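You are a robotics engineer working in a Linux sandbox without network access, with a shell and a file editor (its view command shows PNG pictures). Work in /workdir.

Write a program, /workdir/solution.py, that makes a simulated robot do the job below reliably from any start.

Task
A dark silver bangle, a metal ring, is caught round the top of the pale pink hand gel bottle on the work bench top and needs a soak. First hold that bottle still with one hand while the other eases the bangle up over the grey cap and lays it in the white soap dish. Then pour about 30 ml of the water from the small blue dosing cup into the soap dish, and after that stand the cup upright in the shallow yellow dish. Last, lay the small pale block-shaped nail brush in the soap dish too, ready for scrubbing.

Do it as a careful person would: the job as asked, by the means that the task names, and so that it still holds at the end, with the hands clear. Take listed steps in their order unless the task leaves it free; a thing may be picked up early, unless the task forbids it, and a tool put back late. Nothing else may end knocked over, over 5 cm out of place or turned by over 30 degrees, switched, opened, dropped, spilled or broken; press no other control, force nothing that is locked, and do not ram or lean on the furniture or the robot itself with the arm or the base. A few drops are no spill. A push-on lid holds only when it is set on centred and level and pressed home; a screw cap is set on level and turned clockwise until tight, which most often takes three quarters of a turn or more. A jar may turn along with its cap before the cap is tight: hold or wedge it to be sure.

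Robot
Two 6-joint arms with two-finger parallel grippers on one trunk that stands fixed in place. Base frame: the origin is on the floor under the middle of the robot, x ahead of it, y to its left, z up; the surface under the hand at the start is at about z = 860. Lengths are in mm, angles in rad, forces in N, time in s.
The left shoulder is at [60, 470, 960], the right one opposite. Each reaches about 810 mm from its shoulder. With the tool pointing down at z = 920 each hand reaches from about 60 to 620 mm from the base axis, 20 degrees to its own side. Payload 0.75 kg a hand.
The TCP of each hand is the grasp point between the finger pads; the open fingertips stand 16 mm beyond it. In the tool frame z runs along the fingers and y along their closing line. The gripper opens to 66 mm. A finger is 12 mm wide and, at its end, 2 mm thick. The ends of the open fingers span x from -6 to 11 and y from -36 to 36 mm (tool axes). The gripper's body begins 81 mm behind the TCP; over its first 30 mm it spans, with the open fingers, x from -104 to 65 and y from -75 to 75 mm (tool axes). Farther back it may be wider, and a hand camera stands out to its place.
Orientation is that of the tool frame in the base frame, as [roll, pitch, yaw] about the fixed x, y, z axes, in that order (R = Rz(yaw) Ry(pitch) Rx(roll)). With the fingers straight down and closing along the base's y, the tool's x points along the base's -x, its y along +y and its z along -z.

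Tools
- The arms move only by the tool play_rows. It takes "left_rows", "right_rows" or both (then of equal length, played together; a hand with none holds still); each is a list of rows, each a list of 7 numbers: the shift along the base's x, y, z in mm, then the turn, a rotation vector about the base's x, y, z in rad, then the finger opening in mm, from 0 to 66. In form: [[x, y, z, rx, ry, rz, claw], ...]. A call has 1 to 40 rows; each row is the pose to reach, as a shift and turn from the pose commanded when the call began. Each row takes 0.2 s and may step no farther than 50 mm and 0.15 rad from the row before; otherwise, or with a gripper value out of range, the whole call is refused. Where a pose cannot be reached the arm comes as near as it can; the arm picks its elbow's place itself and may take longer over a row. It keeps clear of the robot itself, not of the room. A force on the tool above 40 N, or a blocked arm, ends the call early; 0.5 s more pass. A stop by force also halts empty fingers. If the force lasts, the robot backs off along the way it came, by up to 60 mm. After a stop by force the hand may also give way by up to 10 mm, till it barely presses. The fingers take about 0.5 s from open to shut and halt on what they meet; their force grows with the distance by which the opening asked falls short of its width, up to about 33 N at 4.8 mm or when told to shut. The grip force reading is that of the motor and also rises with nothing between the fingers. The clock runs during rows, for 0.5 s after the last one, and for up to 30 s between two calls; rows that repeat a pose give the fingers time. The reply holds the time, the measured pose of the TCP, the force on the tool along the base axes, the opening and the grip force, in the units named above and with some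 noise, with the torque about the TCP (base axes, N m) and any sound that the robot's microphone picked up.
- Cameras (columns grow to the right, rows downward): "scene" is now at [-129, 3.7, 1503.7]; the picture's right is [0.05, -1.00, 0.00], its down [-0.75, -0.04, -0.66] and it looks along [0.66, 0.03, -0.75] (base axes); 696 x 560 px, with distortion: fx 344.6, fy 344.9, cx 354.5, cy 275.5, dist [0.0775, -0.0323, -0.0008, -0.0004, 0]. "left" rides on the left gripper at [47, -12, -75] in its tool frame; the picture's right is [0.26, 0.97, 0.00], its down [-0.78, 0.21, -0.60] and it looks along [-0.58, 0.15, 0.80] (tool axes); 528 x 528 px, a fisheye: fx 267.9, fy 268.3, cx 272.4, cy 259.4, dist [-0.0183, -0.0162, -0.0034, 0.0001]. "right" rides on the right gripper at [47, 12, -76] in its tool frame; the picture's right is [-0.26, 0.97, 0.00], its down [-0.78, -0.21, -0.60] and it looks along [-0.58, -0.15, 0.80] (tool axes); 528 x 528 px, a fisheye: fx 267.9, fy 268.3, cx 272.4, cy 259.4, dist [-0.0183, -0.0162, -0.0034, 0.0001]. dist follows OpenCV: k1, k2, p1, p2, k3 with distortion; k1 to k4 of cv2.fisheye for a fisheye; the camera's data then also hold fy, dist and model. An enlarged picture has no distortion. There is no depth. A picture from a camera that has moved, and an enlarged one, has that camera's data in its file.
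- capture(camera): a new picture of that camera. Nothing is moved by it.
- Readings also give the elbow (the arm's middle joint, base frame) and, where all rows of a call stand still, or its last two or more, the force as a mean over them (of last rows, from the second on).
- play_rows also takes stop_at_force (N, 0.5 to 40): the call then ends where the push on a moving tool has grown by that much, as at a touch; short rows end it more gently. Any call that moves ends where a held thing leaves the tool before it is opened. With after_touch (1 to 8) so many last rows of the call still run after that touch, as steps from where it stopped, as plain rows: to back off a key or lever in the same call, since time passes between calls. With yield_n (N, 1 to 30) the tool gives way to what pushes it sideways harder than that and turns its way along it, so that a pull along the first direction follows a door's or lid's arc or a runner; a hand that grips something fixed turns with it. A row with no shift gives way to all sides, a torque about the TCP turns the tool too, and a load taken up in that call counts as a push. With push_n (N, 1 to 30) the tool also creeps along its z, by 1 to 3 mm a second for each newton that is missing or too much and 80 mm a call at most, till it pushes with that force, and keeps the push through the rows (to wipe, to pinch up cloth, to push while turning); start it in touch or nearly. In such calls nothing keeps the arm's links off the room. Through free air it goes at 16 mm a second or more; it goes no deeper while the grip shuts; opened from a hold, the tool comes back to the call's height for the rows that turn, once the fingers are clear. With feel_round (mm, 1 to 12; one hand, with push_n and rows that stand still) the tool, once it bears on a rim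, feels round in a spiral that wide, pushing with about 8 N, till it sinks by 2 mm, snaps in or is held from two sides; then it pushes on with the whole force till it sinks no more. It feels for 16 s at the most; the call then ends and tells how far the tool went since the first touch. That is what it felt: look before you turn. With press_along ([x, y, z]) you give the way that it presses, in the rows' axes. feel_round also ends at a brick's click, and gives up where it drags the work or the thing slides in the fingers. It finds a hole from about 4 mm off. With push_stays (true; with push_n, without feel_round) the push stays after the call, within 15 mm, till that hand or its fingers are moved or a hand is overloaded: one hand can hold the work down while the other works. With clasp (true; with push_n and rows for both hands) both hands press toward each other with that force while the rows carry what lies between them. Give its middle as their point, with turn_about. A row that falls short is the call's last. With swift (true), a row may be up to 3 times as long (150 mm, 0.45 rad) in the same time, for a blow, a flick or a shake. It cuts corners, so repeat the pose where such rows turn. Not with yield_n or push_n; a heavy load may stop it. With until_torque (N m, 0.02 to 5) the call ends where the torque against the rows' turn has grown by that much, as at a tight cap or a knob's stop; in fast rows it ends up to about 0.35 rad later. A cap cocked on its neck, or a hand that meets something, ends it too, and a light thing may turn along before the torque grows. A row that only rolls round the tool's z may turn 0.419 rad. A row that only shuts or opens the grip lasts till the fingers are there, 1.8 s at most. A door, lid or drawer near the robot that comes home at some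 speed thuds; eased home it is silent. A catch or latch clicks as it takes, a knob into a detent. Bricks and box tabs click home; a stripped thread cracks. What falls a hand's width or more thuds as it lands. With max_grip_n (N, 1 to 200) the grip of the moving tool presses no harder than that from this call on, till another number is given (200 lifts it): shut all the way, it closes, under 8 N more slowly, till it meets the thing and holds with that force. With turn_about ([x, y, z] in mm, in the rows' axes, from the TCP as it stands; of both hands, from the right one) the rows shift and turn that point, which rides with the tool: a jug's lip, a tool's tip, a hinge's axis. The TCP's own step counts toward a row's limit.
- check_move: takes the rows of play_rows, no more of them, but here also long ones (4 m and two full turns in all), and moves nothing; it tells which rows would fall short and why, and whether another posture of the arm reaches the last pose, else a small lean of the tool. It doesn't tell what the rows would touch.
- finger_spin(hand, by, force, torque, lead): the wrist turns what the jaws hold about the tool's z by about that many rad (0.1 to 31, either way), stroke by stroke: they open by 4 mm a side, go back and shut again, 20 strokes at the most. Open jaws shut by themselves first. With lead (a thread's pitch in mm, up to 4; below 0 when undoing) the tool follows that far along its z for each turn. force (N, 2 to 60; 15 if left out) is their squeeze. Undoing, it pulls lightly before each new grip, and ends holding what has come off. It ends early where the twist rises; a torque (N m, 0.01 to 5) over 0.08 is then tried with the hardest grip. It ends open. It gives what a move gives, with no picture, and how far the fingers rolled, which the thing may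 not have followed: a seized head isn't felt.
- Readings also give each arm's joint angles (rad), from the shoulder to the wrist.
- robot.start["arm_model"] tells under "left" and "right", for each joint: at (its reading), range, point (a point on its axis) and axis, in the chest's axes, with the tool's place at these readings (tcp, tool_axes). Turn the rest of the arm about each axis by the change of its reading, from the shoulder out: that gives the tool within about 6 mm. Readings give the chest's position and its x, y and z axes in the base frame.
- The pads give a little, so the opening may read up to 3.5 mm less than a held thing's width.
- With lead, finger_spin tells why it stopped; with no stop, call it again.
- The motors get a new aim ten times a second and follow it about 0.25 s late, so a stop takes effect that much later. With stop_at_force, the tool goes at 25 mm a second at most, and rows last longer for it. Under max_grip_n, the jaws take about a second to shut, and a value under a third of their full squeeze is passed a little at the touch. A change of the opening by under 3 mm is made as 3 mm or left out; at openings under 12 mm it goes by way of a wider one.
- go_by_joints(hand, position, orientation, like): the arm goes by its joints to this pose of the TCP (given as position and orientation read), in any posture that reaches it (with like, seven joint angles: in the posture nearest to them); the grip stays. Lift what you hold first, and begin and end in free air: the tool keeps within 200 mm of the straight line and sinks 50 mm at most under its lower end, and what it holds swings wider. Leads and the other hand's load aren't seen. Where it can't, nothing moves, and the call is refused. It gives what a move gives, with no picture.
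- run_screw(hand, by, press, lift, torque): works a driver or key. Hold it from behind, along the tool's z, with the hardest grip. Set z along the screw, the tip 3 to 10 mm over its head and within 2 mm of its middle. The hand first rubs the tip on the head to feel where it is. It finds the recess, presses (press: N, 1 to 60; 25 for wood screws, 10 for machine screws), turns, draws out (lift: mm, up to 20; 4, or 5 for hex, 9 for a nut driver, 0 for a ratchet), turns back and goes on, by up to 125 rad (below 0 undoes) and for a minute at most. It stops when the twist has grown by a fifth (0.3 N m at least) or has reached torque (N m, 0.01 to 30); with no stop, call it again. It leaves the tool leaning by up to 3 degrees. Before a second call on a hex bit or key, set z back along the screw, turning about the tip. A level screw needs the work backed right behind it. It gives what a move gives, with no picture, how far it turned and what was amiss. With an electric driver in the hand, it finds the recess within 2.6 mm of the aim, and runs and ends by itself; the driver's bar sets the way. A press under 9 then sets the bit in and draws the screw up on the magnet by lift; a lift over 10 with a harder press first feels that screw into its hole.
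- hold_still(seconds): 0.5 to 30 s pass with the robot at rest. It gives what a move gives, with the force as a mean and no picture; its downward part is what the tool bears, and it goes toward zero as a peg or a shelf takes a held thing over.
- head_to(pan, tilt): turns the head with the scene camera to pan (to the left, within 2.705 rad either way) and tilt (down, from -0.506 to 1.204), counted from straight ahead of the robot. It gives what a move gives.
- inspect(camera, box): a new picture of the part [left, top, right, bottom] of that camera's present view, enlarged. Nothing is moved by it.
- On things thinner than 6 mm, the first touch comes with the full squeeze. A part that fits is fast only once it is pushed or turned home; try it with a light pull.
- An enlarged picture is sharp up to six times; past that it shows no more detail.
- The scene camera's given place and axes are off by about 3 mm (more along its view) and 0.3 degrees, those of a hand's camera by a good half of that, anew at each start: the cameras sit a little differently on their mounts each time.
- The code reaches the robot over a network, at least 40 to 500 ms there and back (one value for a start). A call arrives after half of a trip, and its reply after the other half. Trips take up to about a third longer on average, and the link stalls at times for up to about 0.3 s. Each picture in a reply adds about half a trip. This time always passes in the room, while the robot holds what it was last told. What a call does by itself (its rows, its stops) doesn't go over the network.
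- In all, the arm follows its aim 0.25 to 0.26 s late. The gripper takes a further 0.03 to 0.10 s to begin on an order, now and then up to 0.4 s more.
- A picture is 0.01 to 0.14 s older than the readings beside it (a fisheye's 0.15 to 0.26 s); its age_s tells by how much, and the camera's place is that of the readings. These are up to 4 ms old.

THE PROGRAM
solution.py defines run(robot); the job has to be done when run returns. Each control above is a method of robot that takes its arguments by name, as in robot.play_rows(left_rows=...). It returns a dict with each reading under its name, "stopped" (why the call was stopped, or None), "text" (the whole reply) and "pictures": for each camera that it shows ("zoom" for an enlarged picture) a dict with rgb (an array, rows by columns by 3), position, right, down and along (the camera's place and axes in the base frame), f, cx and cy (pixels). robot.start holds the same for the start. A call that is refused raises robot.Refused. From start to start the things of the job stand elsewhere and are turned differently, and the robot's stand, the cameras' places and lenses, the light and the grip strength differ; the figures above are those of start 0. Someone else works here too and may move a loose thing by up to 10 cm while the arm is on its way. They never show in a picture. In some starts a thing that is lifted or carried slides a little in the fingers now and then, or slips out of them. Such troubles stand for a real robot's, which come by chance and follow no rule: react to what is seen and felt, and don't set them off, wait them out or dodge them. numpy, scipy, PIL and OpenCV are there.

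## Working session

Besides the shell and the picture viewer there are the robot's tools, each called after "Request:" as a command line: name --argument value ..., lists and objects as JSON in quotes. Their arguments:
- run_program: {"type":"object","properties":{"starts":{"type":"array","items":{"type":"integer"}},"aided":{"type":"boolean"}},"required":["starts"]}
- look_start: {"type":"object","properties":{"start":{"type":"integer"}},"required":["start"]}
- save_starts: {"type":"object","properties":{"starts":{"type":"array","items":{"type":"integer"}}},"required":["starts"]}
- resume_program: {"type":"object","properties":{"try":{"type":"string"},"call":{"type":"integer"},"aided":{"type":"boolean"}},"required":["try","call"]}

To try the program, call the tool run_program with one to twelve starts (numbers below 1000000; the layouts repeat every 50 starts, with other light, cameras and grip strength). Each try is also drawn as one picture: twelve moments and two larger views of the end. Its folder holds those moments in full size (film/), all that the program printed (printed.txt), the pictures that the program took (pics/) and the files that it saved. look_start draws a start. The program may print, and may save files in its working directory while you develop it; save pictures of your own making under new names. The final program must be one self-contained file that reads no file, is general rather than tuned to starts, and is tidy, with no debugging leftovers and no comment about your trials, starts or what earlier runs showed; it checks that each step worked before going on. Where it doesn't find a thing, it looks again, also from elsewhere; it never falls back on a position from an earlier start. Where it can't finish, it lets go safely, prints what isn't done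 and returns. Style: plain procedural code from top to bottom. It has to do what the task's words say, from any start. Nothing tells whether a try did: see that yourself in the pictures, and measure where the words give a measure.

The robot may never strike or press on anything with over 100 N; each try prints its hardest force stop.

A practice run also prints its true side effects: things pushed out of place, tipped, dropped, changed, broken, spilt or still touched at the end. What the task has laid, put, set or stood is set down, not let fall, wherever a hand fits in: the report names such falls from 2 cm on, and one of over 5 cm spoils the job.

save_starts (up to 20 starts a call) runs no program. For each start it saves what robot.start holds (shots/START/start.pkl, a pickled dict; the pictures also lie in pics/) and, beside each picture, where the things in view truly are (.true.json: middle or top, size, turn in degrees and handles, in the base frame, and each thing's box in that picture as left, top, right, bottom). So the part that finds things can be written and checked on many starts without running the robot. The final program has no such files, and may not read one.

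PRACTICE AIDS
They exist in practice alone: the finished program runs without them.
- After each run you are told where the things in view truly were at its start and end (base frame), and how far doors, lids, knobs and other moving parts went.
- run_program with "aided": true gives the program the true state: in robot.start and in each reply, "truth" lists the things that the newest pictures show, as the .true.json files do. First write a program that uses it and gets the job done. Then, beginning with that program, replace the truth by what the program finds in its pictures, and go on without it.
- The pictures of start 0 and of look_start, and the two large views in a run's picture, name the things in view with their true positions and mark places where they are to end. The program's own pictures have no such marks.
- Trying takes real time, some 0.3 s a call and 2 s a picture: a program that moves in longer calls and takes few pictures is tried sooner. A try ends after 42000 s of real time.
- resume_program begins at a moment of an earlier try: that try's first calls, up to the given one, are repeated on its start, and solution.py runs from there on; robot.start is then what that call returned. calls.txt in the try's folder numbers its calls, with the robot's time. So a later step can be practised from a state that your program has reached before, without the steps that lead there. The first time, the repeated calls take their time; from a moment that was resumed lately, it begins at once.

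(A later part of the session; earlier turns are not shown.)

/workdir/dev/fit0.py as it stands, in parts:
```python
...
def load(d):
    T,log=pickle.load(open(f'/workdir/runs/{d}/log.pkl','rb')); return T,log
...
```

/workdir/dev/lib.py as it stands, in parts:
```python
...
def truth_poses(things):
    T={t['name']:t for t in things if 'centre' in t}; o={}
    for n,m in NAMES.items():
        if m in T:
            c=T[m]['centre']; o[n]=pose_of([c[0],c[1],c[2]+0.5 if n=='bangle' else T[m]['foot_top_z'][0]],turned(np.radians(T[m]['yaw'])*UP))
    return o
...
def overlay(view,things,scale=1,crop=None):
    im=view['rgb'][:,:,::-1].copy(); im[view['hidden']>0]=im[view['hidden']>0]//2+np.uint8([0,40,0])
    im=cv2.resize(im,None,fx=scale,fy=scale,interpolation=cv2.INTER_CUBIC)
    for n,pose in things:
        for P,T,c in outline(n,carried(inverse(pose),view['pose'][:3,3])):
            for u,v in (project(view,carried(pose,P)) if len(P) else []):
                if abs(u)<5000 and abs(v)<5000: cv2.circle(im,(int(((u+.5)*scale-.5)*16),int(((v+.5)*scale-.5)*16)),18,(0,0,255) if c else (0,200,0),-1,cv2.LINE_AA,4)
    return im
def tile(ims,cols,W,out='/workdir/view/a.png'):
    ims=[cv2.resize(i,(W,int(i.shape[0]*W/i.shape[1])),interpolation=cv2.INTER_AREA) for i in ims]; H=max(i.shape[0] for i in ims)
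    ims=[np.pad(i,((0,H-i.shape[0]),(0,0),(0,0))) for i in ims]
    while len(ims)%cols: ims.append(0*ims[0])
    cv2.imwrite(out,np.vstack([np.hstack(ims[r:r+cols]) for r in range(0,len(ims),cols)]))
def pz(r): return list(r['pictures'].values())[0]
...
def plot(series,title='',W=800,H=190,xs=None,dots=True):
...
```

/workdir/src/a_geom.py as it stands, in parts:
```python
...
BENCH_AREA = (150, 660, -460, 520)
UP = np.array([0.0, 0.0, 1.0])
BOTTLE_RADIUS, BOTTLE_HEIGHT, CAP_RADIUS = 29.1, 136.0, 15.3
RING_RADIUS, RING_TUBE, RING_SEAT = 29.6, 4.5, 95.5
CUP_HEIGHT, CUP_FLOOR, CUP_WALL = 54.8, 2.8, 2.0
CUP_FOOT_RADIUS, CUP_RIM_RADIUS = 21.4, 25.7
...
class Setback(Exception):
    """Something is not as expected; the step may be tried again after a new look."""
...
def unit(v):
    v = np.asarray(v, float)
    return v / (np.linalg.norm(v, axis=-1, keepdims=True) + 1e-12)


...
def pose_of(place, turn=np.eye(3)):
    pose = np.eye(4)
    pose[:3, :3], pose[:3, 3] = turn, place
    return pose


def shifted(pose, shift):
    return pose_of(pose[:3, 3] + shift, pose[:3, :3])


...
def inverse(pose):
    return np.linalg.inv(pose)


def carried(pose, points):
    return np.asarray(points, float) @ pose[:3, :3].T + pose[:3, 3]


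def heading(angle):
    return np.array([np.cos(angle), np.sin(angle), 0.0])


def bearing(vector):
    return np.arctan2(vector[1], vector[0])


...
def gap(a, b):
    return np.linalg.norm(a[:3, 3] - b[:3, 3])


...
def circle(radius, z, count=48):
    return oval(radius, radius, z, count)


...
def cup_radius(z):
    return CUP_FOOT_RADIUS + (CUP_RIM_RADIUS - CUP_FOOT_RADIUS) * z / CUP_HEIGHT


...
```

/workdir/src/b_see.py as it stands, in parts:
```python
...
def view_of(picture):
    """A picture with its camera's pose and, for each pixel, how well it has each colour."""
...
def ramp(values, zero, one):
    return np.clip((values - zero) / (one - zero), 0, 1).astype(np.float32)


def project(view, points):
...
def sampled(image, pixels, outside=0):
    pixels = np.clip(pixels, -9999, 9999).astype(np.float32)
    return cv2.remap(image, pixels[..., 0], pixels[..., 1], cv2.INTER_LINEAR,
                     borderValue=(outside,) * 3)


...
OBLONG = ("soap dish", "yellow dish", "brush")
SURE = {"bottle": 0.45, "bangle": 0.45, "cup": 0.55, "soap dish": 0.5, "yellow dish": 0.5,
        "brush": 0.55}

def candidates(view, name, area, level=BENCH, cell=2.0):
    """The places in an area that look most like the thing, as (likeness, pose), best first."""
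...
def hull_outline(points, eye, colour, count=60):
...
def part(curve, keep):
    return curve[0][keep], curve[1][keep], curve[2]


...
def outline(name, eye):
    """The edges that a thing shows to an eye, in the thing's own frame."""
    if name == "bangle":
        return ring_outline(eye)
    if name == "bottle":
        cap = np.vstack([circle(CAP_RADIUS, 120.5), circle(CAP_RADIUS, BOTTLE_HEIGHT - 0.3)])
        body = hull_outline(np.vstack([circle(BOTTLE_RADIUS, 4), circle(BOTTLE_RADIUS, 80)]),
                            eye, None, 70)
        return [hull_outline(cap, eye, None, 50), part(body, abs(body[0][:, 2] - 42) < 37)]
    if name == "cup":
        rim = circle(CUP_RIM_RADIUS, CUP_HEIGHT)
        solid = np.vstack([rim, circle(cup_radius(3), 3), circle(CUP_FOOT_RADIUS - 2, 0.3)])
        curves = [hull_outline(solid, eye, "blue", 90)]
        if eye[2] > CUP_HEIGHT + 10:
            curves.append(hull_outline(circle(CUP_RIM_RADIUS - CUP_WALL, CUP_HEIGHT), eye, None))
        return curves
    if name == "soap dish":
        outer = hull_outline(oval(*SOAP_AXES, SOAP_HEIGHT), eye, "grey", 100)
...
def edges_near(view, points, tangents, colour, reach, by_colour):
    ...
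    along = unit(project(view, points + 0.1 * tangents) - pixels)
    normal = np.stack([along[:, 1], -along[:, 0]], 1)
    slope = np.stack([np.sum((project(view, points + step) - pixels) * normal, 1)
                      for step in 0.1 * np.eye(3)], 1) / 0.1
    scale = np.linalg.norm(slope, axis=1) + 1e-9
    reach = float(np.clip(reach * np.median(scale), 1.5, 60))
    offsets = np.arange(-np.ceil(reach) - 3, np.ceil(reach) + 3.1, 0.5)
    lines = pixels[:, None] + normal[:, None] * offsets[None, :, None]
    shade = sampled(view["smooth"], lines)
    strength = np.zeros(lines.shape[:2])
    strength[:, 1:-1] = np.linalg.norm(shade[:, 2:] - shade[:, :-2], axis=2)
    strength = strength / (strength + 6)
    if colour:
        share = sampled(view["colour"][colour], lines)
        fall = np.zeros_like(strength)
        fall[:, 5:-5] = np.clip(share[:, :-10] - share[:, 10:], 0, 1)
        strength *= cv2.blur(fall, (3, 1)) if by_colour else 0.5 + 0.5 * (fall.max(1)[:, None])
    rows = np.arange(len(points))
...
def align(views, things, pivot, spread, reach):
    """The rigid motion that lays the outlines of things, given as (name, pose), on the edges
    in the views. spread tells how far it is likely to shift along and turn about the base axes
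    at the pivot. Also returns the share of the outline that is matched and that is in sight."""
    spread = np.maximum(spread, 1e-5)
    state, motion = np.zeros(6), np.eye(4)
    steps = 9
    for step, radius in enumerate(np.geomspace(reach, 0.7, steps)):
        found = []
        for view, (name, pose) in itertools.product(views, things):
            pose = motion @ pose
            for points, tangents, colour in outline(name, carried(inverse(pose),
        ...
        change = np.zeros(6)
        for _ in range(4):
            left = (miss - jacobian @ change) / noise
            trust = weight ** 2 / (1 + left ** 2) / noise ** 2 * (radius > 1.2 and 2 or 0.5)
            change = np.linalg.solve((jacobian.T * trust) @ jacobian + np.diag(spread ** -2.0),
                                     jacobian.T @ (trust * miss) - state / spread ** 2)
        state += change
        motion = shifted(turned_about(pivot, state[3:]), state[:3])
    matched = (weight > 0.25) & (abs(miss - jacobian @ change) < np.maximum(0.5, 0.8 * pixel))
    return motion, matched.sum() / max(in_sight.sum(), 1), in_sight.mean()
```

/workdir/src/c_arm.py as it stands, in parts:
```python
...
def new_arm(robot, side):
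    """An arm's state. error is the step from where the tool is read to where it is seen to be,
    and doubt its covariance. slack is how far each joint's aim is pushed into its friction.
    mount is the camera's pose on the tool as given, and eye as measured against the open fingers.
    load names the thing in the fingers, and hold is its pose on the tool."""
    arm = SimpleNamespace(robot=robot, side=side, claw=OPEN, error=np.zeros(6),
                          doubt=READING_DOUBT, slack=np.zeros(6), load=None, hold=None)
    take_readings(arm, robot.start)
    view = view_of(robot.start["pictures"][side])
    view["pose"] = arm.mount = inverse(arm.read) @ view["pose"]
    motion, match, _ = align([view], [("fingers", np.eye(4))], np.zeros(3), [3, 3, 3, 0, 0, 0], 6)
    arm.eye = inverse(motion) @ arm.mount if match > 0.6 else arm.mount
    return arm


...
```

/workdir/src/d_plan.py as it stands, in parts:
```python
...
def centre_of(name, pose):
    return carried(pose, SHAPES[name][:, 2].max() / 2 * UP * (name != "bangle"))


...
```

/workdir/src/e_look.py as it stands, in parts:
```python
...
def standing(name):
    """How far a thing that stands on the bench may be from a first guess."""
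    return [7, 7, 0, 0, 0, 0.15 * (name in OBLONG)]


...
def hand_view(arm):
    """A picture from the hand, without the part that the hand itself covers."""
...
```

```bash
cd /workdir && python - <<'E'
s=open('/workdir/src/b_see.py').read()
s=s.replace('''    shade = sampled(view["smooth"], lines)
''','''    shade = sum(sampled(view["smooth"], lines + k * along[:, None]) for k in (-2, 0, 2)) / 3
''')
s=s.replace('''    matched = (weight > 0.25) & (abs(miss - jacobian @ change) < np.maximum(0.5, 0.8 * pixel))
    return motion, matched.sum() / max(in_sight.sum(), 1), in_sight.mean()
''','''    left = (miss - jacobian @ change) / np.maximum(0.6, pixel)
    matched = ramp(weight, 0.15, 0.55) * np.exp(-left ** 2)
    return motion, matched.sum() / max(in_sight.sum(), 0.4 * len(points))
''').replace("Also returns the share of the outline that is matched and that is in sight.","Also returns the share of the outline in sight that is matched.")
open('/workdir/src/b_see.py','w').write(s)
s=open('/workdir/src/c_arm.py').read()
s=s.replace("motion, match, _ =","motion, match =").replace("match > 0.6","match > 0.5")
open('/workdir/src/c_arm.py','w').write(s)
E
cat > dev/t5.py <<'E'
import sys; sys.path.insert(0,'dev')
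from lib import *
rng=np.random.default_rng(0)
TARGET={'bview':['bottle','bangle'],'bpre':['bottle','bangle'],'rview':['bangle','bottle'],'rpre':['bangle','bottle'],'lay':['soap dish'],'cview':['cup'],'cpre':['cup'],'pour':['soap dish']}
Z={'hand gel bottle':['bottle','bangle'],'soap dish':['soap dish'],'dosing cup':['cup'],'coin dish':['yellow dish'],'nail brush':['brush']}
ims=[]
for k in (1,2,11,13):
    st,T,log=pickle.load(open(f'runs/007_start{k}/log.pkl','rb'))
    P=truth_poses(T.values()); robot=SimpleNamespace(start=st)
    arms={h:new_arm(robot,h) for h in('left','right')}
    for tag,h,rd,r in log[1:]:
        if h: arm=arms[h]; robot.capture=lambda camera:r; v=hand_view(arm); ns=TARGET[tag]; spread=[12,12,12,.05,.05,.08*(ns[0] in OBLONG)]
        else: v=view_of(pz(r)); ns=Z[tag]; spread=standing(ns[0])
        c=centre_of(ns[0],P[ns[0]]); R=[]
        for j in range(40):
            sh=rng.normal(0,12,3)*[1,1,bool(h)]
            m,s=align([v],[(n,shifted(P[n],sh)) for n in ns],c+sh,spread,9); m=m@pose_of(sh)
            R.append((s,carried(m,c),m))
        R.sort(key=lambda x:-x[0]); d=np.array([np.linalg.norm(x[1]-R[0][1]) for x in R]); S=np.array([x[0] for x in R])
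        print(k,tag.ljust(15),'best %.2f'%S[0],'locked %2d'%(d<2.5).sum(),'false(>5mm) %.2f'%S[d>5].max(initial=0),'(>12) %.2f'%S[d>12].max(initial=0),(R[0][1]-c).round(1))
        if ns[0]=='bottle' or tag=='rpre': ims.append(overlay(v,[(n,R[0][2]@P[n]) for n in ns]))
tile(ims,4,480)
E
python dev/t5.py
```

```text
1 hand gel bottle best 0.76 locked 22 false(>5mm) 0.26 (>12) 0.25 [ 2.  -7.1 -0. ]
1 soap dish       best 0.59 locked 28 false(>5mm) 0.42 (>12) 0.31 [ 3.4 -8.6 -0. ]
1 dosing cup      best 0.81 locked 25 false(>5mm) 0.23 (>12) 0.23 [  3.8 -10.    0. ]
1 coin dish       best 0.71 locked 35 false(>5mm) 0.14 (>12) 0.14 [ 3.1 -8.1  0. ]
1 nail brush      best 0.94 locked 20 false(>5mm) 0.53 (>12) 0.23 [ 2.8 -6.5  0. ]
1 bview           best 0.58 locked  7 false(>5mm) 0.48 (>12) 0.48 [0.5 2.8 0.1]
1 bpre            best 0.55 locked  9 false(>5mm) 0.46 (>12) 0.44 [1.7 3.  2. ]
1 rview           best 0.70 locked 16 false(>5mm) 0.44 (>12) 0.44 [-4.9 -1.6  3.3]
1 rpre            best 0.71 locked  7 false(>5mm) 0.47 (>12) 0.38 [-4.8  0.1  2.8]
1 lay             best 0.92 locked 22 false(>5mm) 0.50 (>12) 0.48 [-2.4 -1.6  3.9]
1 cview           best 0.72 locked 17 false(>5mm) 0.37 (>12) 0.37 [2.7 5.6 3.4]
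1 cpre            best 0.72 locked 16 false(>5mm) 0.53 (>12) 0.53 [-0.4 10.   2.6]
1 pour            best 0.97 locked 35 false(>5mm) 0.62 (>12) 0.20 [-3.1  0.   2. ]
1 pour            best 0.92 locked 26 false(>5mm) 0.67 (>12) 0.62 [-5.   0.9  4.1]
1 pour            best 0.92 locked 31 false(>5mm) 0.73 (>12) 0.65 [-4.2  0.4  4.9]
2 hand gel bottle best 0.64 locked 18 false(>5mm) 0.34 (>12) 0.31 [1. 4. 0.]
2 soap dish       best 0.64 locked 32 false(>5mm) 0.48 (>12) 0.30 [ 1.6  3.9 -0. ]
2 dosing cup      best 0.66 locked 31 false(>5mm) 0.23 (>12) 0.23 [0.5 5.  0. ]
2 coin dish       best 0.54 locked 39 false(>5mm) 0.03 (>12) 0.03 [-0.1  3.1 -0. ]
2 nail brush      best 0.81 locked 18 false(>5mm) 0.44 (>12) 0.43 [0.  4.4 0. ]
2 bview           best 0.74 locked  3 false(>5mm) 0.42 (>12) 0.42 [ -6.7  -0.6 -13.3]
2 bpre            best 0.54 locked  3 false(>5mm) 0.43 (>12) 0.42 [-6.6 10.  -2.8]
2 rview           best 0.71 locked 15 false(>5mm) 0.36 (>12) 0.36 [-0.   2.9 -5.8]
2 rpre            best 0.71 locked  8 false(>5mm) 0.52 (>12) 0.42 [-1.3  0.5  0.1]
2 lay             best 0.91 locked 26 false(>5mm) 0.51 (>12) 0.35 [-1.   0.7  0.6]
2 cview           best 0.70 locked 11 false(>5mm) 0.51 (>12) 0.36 [ 1.  -1.1 -5.2]
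2 cpre            best 0.80 locked  2 false(>5mm) 0.46 (>12) 0.46 [-2.6 -4.4  0.6]
2 pour            best 0.89 locked 31 false(>5mm) 0.55 (>12) 0.51 [10.4 -0.3 -1.7]
2 pour            best 0.92 locked 34 false(>5mm) 0.73 (>12) 0.57 [3.4 7.4 1.9]
2 pour            best 0.89 locked 27 false(>5mm) 0.65 (>12) 0.65 [2.5 8.4 4. ]
11 hand gel bottle best 0.75 locked 24 false(>5mm) 0.33 (>12) 0.24 [-0.9 -1.3 -0. ]
11 soap dish       best 0.64 locked 25 false(>5mm) 0.27 (>12) 0.27 [-0.6 -1.2  0. ]
11 dosing cup      best 0.80 locked 26 false(>5mm) 0.28 (>12) 0.28 [ 1.2 -3.6  0. ]
11 coin dish       best 0.68 locked 34 false(>5mm) 0.33 (>12) 0.33 [ 0.4 -2.7  0. ]
11 nail brush      best 0.94 locked 14 false(>5mm) 0.53 (>12) 0.50 [ 0.  -1.5  0. ]
11 bview           best 0.76 locked  5 false(>5mm) 0.45 (>12) 0.45 [ 1.3 -0.7 -1.5]
11 bpre            best 0.41 locked  2 false(>5mm) 0.40 (>12) 0.40 [ 8.4 -2.7  4.9]
11 rview           best 0.65 locked 11 false(>5mm) 0.34 (>12) 0.34 [ 11.1  10.7 -10.4]
11 rpre            best 0.74 locked  6 false(>5mm) 0.53 (>12) 0.39 [11.5  6.9 -4.1]
11 lay             best 0.84 locked 29 false(>5mm) 0.57 (>12) 0.21 [ 0.7  7.3 -4.2]
11 cview           best 0.78 locked 23 false(>5mm) 0.36 (>12) 0.36 [-6.1 -1.8 -7.7]
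11 cpre            best 0.68 locked 14 false(>5mm) 0.50 (>12) 0.50 [-2.3 -6.2  3.5]
11 pour            best 0.93 locked 34 false(>5mm) 0.54 (>12) 0.54 [12.9  5.5 -1.8]
11 pour            best 0.95 locked 27 false(>5mm) 0.69 (>12) 0.55 [13.4 11.5 -0.2]
11 pour            best 0.90 locked 21 false(>5mm) 0.69 (>12) 0.64 [13.4  9.5 -1.9]
13 hand gel bottle best 0.72 locked 22 false(>5mm) 0.29 (>12) 0.29 [-0.2 -1.   0. ]
13 soap dish       best 0.60 locked 36 false(>5mm) 0.31 (>12) 0.31 [ 0.6 -1.   0. ]
13 dosing cup      best 0.79 locked 30 false(>5mm) 0.27 (>12) 0.27 [ 0.9 -2.1  0. ]
13 coin dish       best 0.71 locked 38 false(>5mm) 0.43 (>12) 0.24 [ 1.3 -1.1  0. ]
13 nail brush      best 0.93 locked 16 false(>5mm) 0.68 (>12) 0.24 [-0.6 -0.6  0. ]
13 bview           best 0.58 locked  3 false(>5mm) 0.49 (>12) 0.46 [-1.1  6.8  1.5]
13 bpre            best 0.56 locked  3 false(>5mm) 0.43 (>12) 0.39 [4.5 6.1 6.4]
13 rview           best 0.68 locked 10 false(>5mm) 0.40 (>12) 0.40 [-12.2 -10.    9. ]
13 rpre            best 0.73 locked  5 false(>5mm) 0.50 (>12) 0.40 [-12.   -7.8   6.6]
13 lay             best 0.93 locked 24 false(>5mm) 0.58 (>12) 0.51 [-3.2 -7.1  6.4]
13 cview           best 0.74 locked 22 false(>5mm) 0.34 (>12) 0.34 [ 1.4  9.5 -0.5]
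13 cpre            best 0.77 locked  9 false(>5mm) 0.48 (>12) 0.48 [-3.4  7.2 -2.8]
13 pour            best 0.94 locked 28 false(>5mm) 0.58 (>12) 0.58 [-5.4 -6.9  3.4]
13 pour            best 0.86 locked 31 false(>5mm) 0.62 (>12) 0.58 [-5.4 -3.   5.4]
13 pour            best 0.89 locked  3 false(>5mm) 0.67 (>12) 0.62 [-4.4 -1.6  6. ]
```

View /workdir/view/a.png

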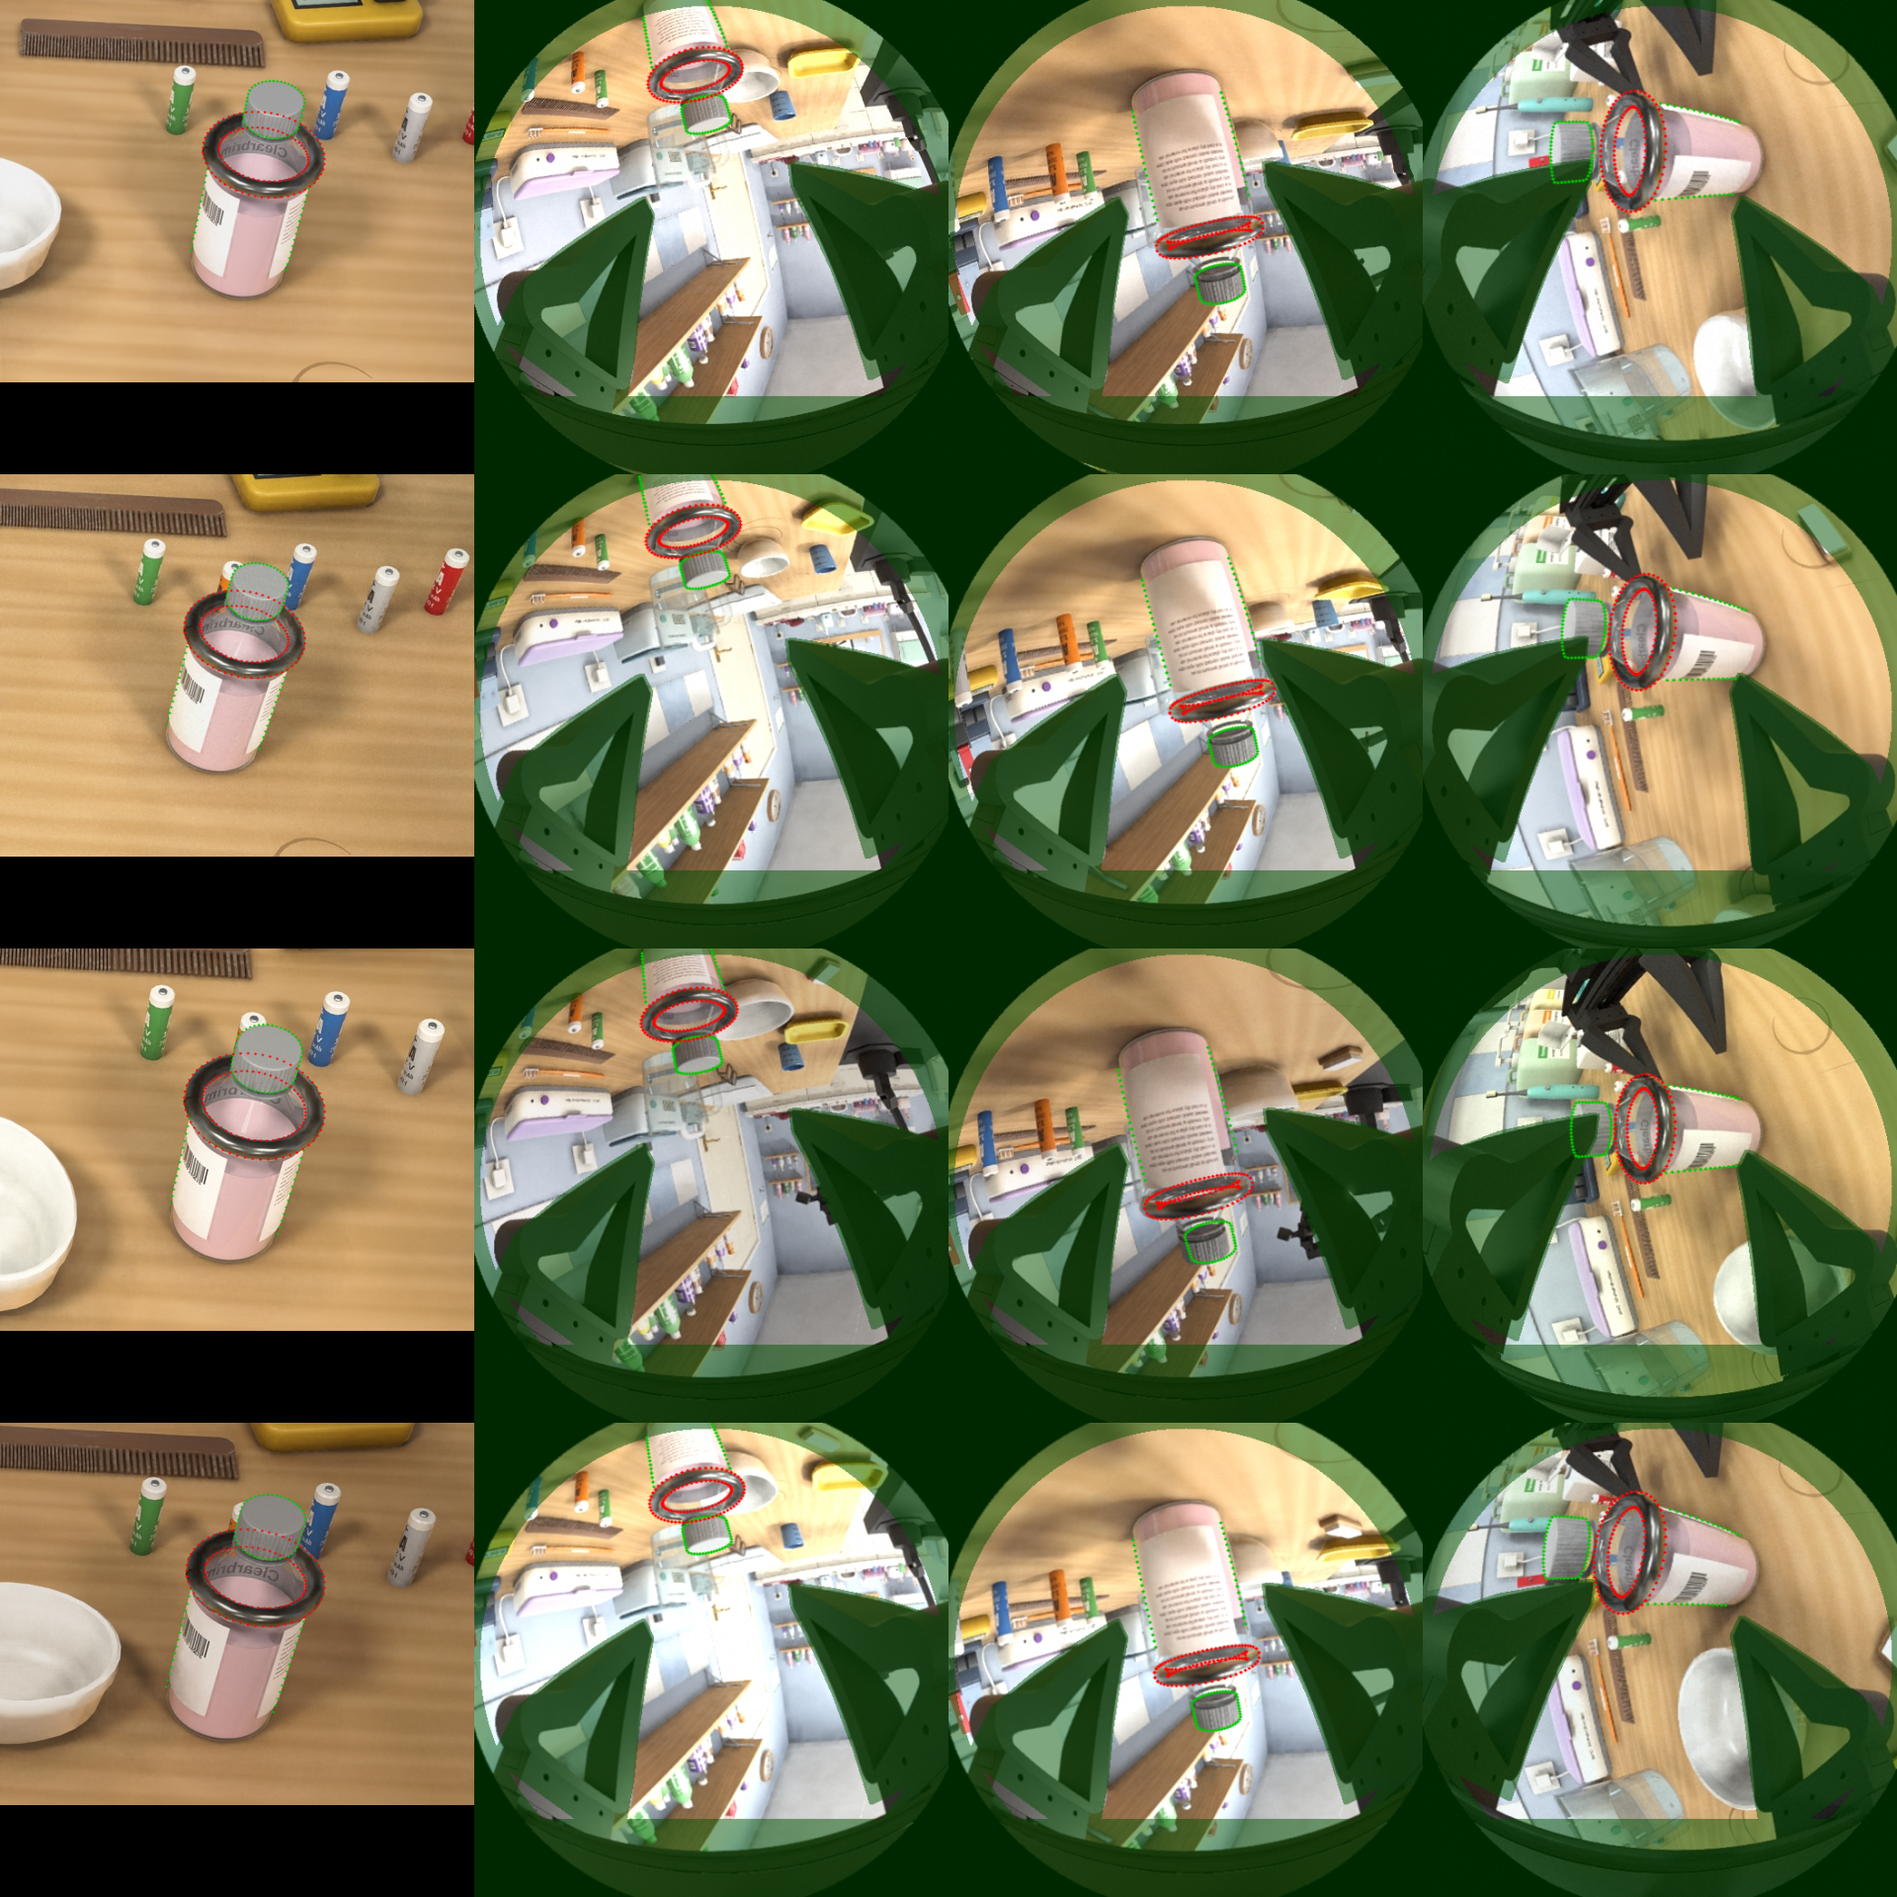

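```bash
cd /workdir && python - <<'E'
s=open('/workdir/src/b_see.py').read()
s=s.replace('''        body = hull_outline(np.vstack([circle(BOTTLE_RADIUS, 4), circle(BOTTLE_RADIUS, 80)]),
                            eye, None, 70)
        return [hull_outline(cap, eye, None, 50), part(body, abs(body[0][:, 2] - 42) < 37)]
''','''        body = hull_outline(np.vstack([circle(FR, 0.3), circle(BOTTLE_RADIUS, FZ),
                                       circle(BOTTLE_RADIUS, 80)]), eye, None, 130)
        return [hull_outline(cap, eye, None, 50), part(body, body[0][:, 2] < 79)]
''')
open('/workdir/src/b_see.py','w').write(s)
E
cat > dev/t6.py <<'E'
import sys; sys.path.insert(0,'dev')
import lib
from lib import *
V=[]
for k in (1,2,11,13):
    st,T,log=pickle.load(open(f'runs/007_start{k}/log.pkl','rb'))
    P=truth_poses(T.values()); robot=SimpleNamespace(start=st)
    arms={h:new_arm(robot,h) for h in('left','right')}
    for tag,h,rd,r in log[1:]:
        if tag in('bpre','rview','rpre'): robot.capture=lambda camera:r; V.append((hand_view(arms[h]),P,[12,12,12,.05,.05,0]))
        if tag=='hand gel bottle': V.append((view_of(pz(r)),P,standing('bottle')))
lib.FR,lib.FZ=27,3; rng=np.random.default_rng(0); W=[]
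for v,P,sp in V:
    R=[]
    for j in range(50):
        sh=rng.normal(0,9,3)*[1,1,sp[2]>0]; th=[(n,shifted(P[n],sh)) for n in('bottle','bangle')]
        m,s=align([v],th,centre_of(*th[0]),sp,7); R.append((s,[(n,m@p) for n,p in th]))
    W.append((v,max(R,key=lambda x:x[0])[1],sp))
for FR,FZ in((29.1,1),(28,2),(27,3),(26,3),(25,4),(27,1.5),(28,4)):
    lib.FR,lib.FZ=FR,FZ; o=[]
    for v,th,sp in W: o.append(align([v],th,centre_of(*th[0]),sp,2)[1])
    print(FR,FZ,np.reshape(o,(4,4)).mean(0).round(3))
L=pickle.load(open('dev/layouts.pkl','rb'))
print(np.ptp([(P['bangle']-P['bottle'])[:3,3] for P,th in L.values()],axis=0), {(t['tilt'],tuple(t['size'])) for P,th in L.values() for t in th if t['name']=='silver bangle'})
E
python dev/t6.py
```

```text
29.1 1 [0.66 0.59 0.64 0.69]
28 2 [0.69 0.59 0.65 0.7 ]
27 3 [0.73 0.59 0.66 0.64]
26 3 [0.73 0.58 0.66 0.64]
25 4 [0.73 0.57 0.66 0.64]
27 1.5 [0.69 0.6  0.65 0.7 ]
28 4 [0.69 0.58 0.65 0.69]
[0. 0. 0.] {(0, (73.0, 75.0, 14.0))}
```

```bash
cd /workdir && python - <<'E'
s=open('/workdir/src/b_see.py').read()
s=s.replace("circle(FR, 0.3), circle(BOTTLE_RADIUS, FZ),","circle(27, 0.3), circle(BOTTLE_RADIUS, 2.5),")
s=s.replace('''SURE = {"bottle": 0.45, "bangle": 0.45, "cup": 0.55, "soap dish": 0.5, "yellow dish": 0.5,
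        "brush": 0.55}''','''SURE = {"bottle": 0.45, "bangle": 0.45, "cup": 0.5, "soap dish": 0.5, "yellow dish": 0.45,
        "brush": 0.6}''')
open('/workdir/src/b_see.py','w').write(s)
E
cat > src/e_look.py <<'E'


# ---------------------------------------------------------------- looking with the head

def scene_view(job):
    return view_of(job.robot.capture(camera="scene")["pictures"]["scene"])


def zoom_on(job, scene, point):
    """An enlarged picture of the scene round a point."""
    size = np.array([116, 94])
    corner = np.clip(project(scene, point)[0] - size / 2, 0, scene["hidden"].shape[::-1] - size)
    box = [int(value) for value in (*corner, *(corner + size))]
    return view_of(job.robot.inspect(camera="scene", box=box)["pictures"]["zoom"])


def fit(view, things, spread, search=0):
    """The motion that best lays things, given as (name, pose), on the view, and the share of
    their outlines that it matches. Guesses are tried up to search mm across the line of sight."""
    centre = centre_of(*things[0])
    sight = unit(centre - view["pose"][:3, 3]) if spread[2] else UP
    across = unit(np.cross(sight, view["pose"][:3, 1]))
    guesses = [pose_of(x * across + y * np.cross(sight, across))
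               for radius in range(0, int(search) + 1, 9)
               for x, y, _ in circle(radius, 0, max(radius * 2 // 3, 1))]

    def tried(guess, reach):
        motion, match = align([view], [(name, guess @ pose) for name, pose in things],
                              carried(guess, centre), spread, reach)
        return motion @ guess, match

    best = max((tried(guess, 7) for guess in guesses), key=lambda result: result[1])
    return max(best, tried(best[0], 3), key=lambda result: result[1] + 0.02 * (result is not best))


def standing(name):
    """How far a thing that stands on the bench may be from a guess."""
    return [7, 7, 0, 0, 0, 0.15 * (name in OBLONG)]


def with_bangle(name, pose):
    return [(name, pose), ("bangle", shifted(pose, RING_SEAT * UP))][:1 + (name == "bottle")]


def seen_from_head(job, scene, name):
    """The pose of a thing that stands on the bench, or None."""
    if name in job.things:
        motion, match = fit(scene, [(name, job.things[name])], standing(name))
        if match > 0.6 and gap(motion @ job.things[name], job.things[name]) < 2.5:
            return job.things[name]
    for likeness, guess in candidates(scene, name, BENCH_AREA):
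        if likeness > 0.2:
            zoom = zoom_on(job, scene, centre_of(name, guess))
            motion, match = fit(zoom, [(name, guess)], standing(name), 18)
            if match > SURE[name]:
                return motion @ guess
    return None


def cup_cells():
    """Points spread evenly through the inside of the cup, and the ml that each stands for."""
    low, high = np.array([[-24, -24, CUP_FLOOR], [24, 24, CUP_HEIGHT]])
    points = low + (high - low) * (np.arange(30000)[:, None] * [0.81917, 0.67104, 0.5497] % 1)
    inside = np.hypot(*points[:, :2].T) < cup_radius(points[:, 2]) - CUP_WALL
    return points[inside], np.prod(high - low) / 1000 / len(points)


CUP_CELLS, CELL_ML = cup_cells()


def water_under(cup, level):
    return CELL_ML * np.sum(carried(cup, CUP_CELLS)[:, 2] < level)


def lip_of(cup):
    rim = carried(cup, circle(CUP_RIM_RADIUS - CUP_WALL, CUP_HEIGHT, 120))
    return rim[rim[:, 2].argmin()]


def water_seen(view, cup):
    """The ml in the cup, from the line where its far wall turns from blue to grey."""
    eye = carried(inverse(cup), view["pose"][:3, 3])
    wall = np.array([z * UP + (cup_radius(z) - CUP_WALL) * heading(bearing(-eye) + angle)
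                     for z in np.arange(CUP_FLOOR, CUP_HEIGHT - 1.5, 0.2)
                     for angle in np.linspace(-0.6, 0.6, 25)])
    at_rim = wall + (eye - wall) * (CUP_HEIGHT - wall[:, 2:]) / (eye[2] - wall[:, 2:])
    wall = carried(cup, wall[np.hypot(*at_rim[:, :2].T) < CUP_RIM_RADIUS - CUP_WALL - 1.5])
    blueness = sampled(view["blueness"], project(view, wall)[None])[0]
    levels, steps = np.arange(wall[:, 2].min(), wall[:, 2].max(), 0.1), []
    for level in levels:
        above, below = (blueness[abs(wall[:, 2] - level - side) < 1.5] for side in (1.5, -1.5))
        steps.append(above.mean() - below.mean() if min(len(above), len(below)) > 60 else 0)
    if max(steps) < 0.1:
        raise Setback("no water line is seen in the cup")
    return water_under(cup, levels[np.argmax(steps)]), levels, steps
E
cat > dev/t7.py <<'E'
import sys; sys.path.insert(0,'dev')
from lib import *
ims=[];pl=[]
print(len(CUP_CELLS)*CELL_ML,[round(water_under(np.eye(4),z),1) for z in(18.4,32.3,44.8)])
for k in (1,2,11,13):
    st,T,log=pickle.load(open(f'runs/007_start{k}/log.pkl','rb'))
    P=truth_poses(T.values()); v=view_of(pz(log[3][3])); m,s=fit(v,[('cup',P['cup'])],standing('cup'),18); cup=m@P['cup']
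    t=time.process_time(); ml,lv,sp=water_seen(v,cup); z=lv[np.argmax(sp)]-860; print(k,s,ml,z,max(sp),time.process_time()-t)
    im=overlay(v,[('cup',cup)],2)
    for u,w in project(v,carried(cup,circle(cup_radius(z)-2,z,30))): cv2.circle(im,(int(2*u),int(2*w)),1,(0,255,255),-1)
    c=(2*project(v,centre_of('cup',cup))[0]).astype(int); ims.append(im[c[1]-230:c[1]+170,c[0]-200:c[0]+200]); pl.append(plot([np.array(sp)],xs=[lv-860],W=400,H=400,dots=False))
tile(ims+pl,4,400)
E
python dev/t7.py; head -c 1500 runs/009_start3/calls.txt; ls runs/009_start3
```

```text
76.9606656 [np.float64(20.1), np.float64(40.1), np.float64(59.9)]
1 0.8045802643139532 44.356915199999996 35.10000008990005 0.3711013 0.050082229000000034
2 0.6533164291390177 44.2051584 35.00000110915403 0.3609044 0.058128286999999945
11 0.7954797349897592 44.356915199999996 35.10000081079079 0.38706183 0.05540488199999993
13 0.78418226273178 44.0653824 34.90000130473163 0.38592938 0.05042866800000034
1 4.4 s play_rows
2 8.2 s play_rows
3 9.4 s head_to
4 9.4 s capture
5 14.7 s play_rows
6 19.9 s play_rows
7 21.1 s play_rows
8 22.3 s play_rows
9 23.5 s play_rows
10 24.7 s play_rows
11 26.1 s play_rows
12 27.3 s play_rows
13 28.5 s play_rows
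14 29.7 s play_rows
15 30.5 s play_rows
16 31.7 s play_rows
17 32.9 s play_rows
18 34.1 s play_rows
19 35.3 s play_rows
20 36.5 s play_rows
21 37.7 s play_rows
22 38.9 s play_rows
23 40.5 s play_rows
24 41.9 s play_rows
25 43.1 s play_rows
26 44.5 s play_rows
27 46.3 s play_rows
28 47.7 s play_rows
29 48.9 s play_rows
30 50.1 s play_rows
31 51.4 s play_rows
32 52.8 s play_rows
33 53.9 s play_rows
34 55.3 s play_rows
35 56.5 s play_rows
36 57.7 s play_rows
37 58.9 s play_rows
38 60.1 s play_rows
39 61.3 s play_rows
40 62.5 s play_rows
41 63.9 s play_rows
42 65.1 s play_rows
43 66.3 s play_rows
44 67.9 s play_rows
45 69.2 s play_rows
46 70.4 s play_rows
47 71.6 s play_rows
48 77.4 s play_rows
49 78.8 s play_rows
50 80.0 s play_rows
51 81.2 s play_rows
52 82.4 s play_rows
53 83.8 s play_rows
54 85.0 s play_rows
55 86.2 s play_rows
56 87.4 s play_rows
57 88.6 s play_rows
58 89.8 s play_rows
59 91.0 s play_rows
60 92.2 s play_rows
61 93.4 s play_rows
62 94.6 s play_rows
63 95.8 s play_rows
64 97.0 s play_rows
65 98.6 s play_rows
66 99.9 s play_rows
67 101.1 s play_rows
68 102.3 s play_rows
69 104.7 s play_rows
70 106.1 s play_rows
71 107.3 s play_rows
72 108.5 s play_rows
73 109.7 s play_rows
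74 111.1 s play_rows
75 112.3 s play_rows
76 113.5calls.txt
film
film.png
log.pkl
pics
printed.txt
solution.py
```

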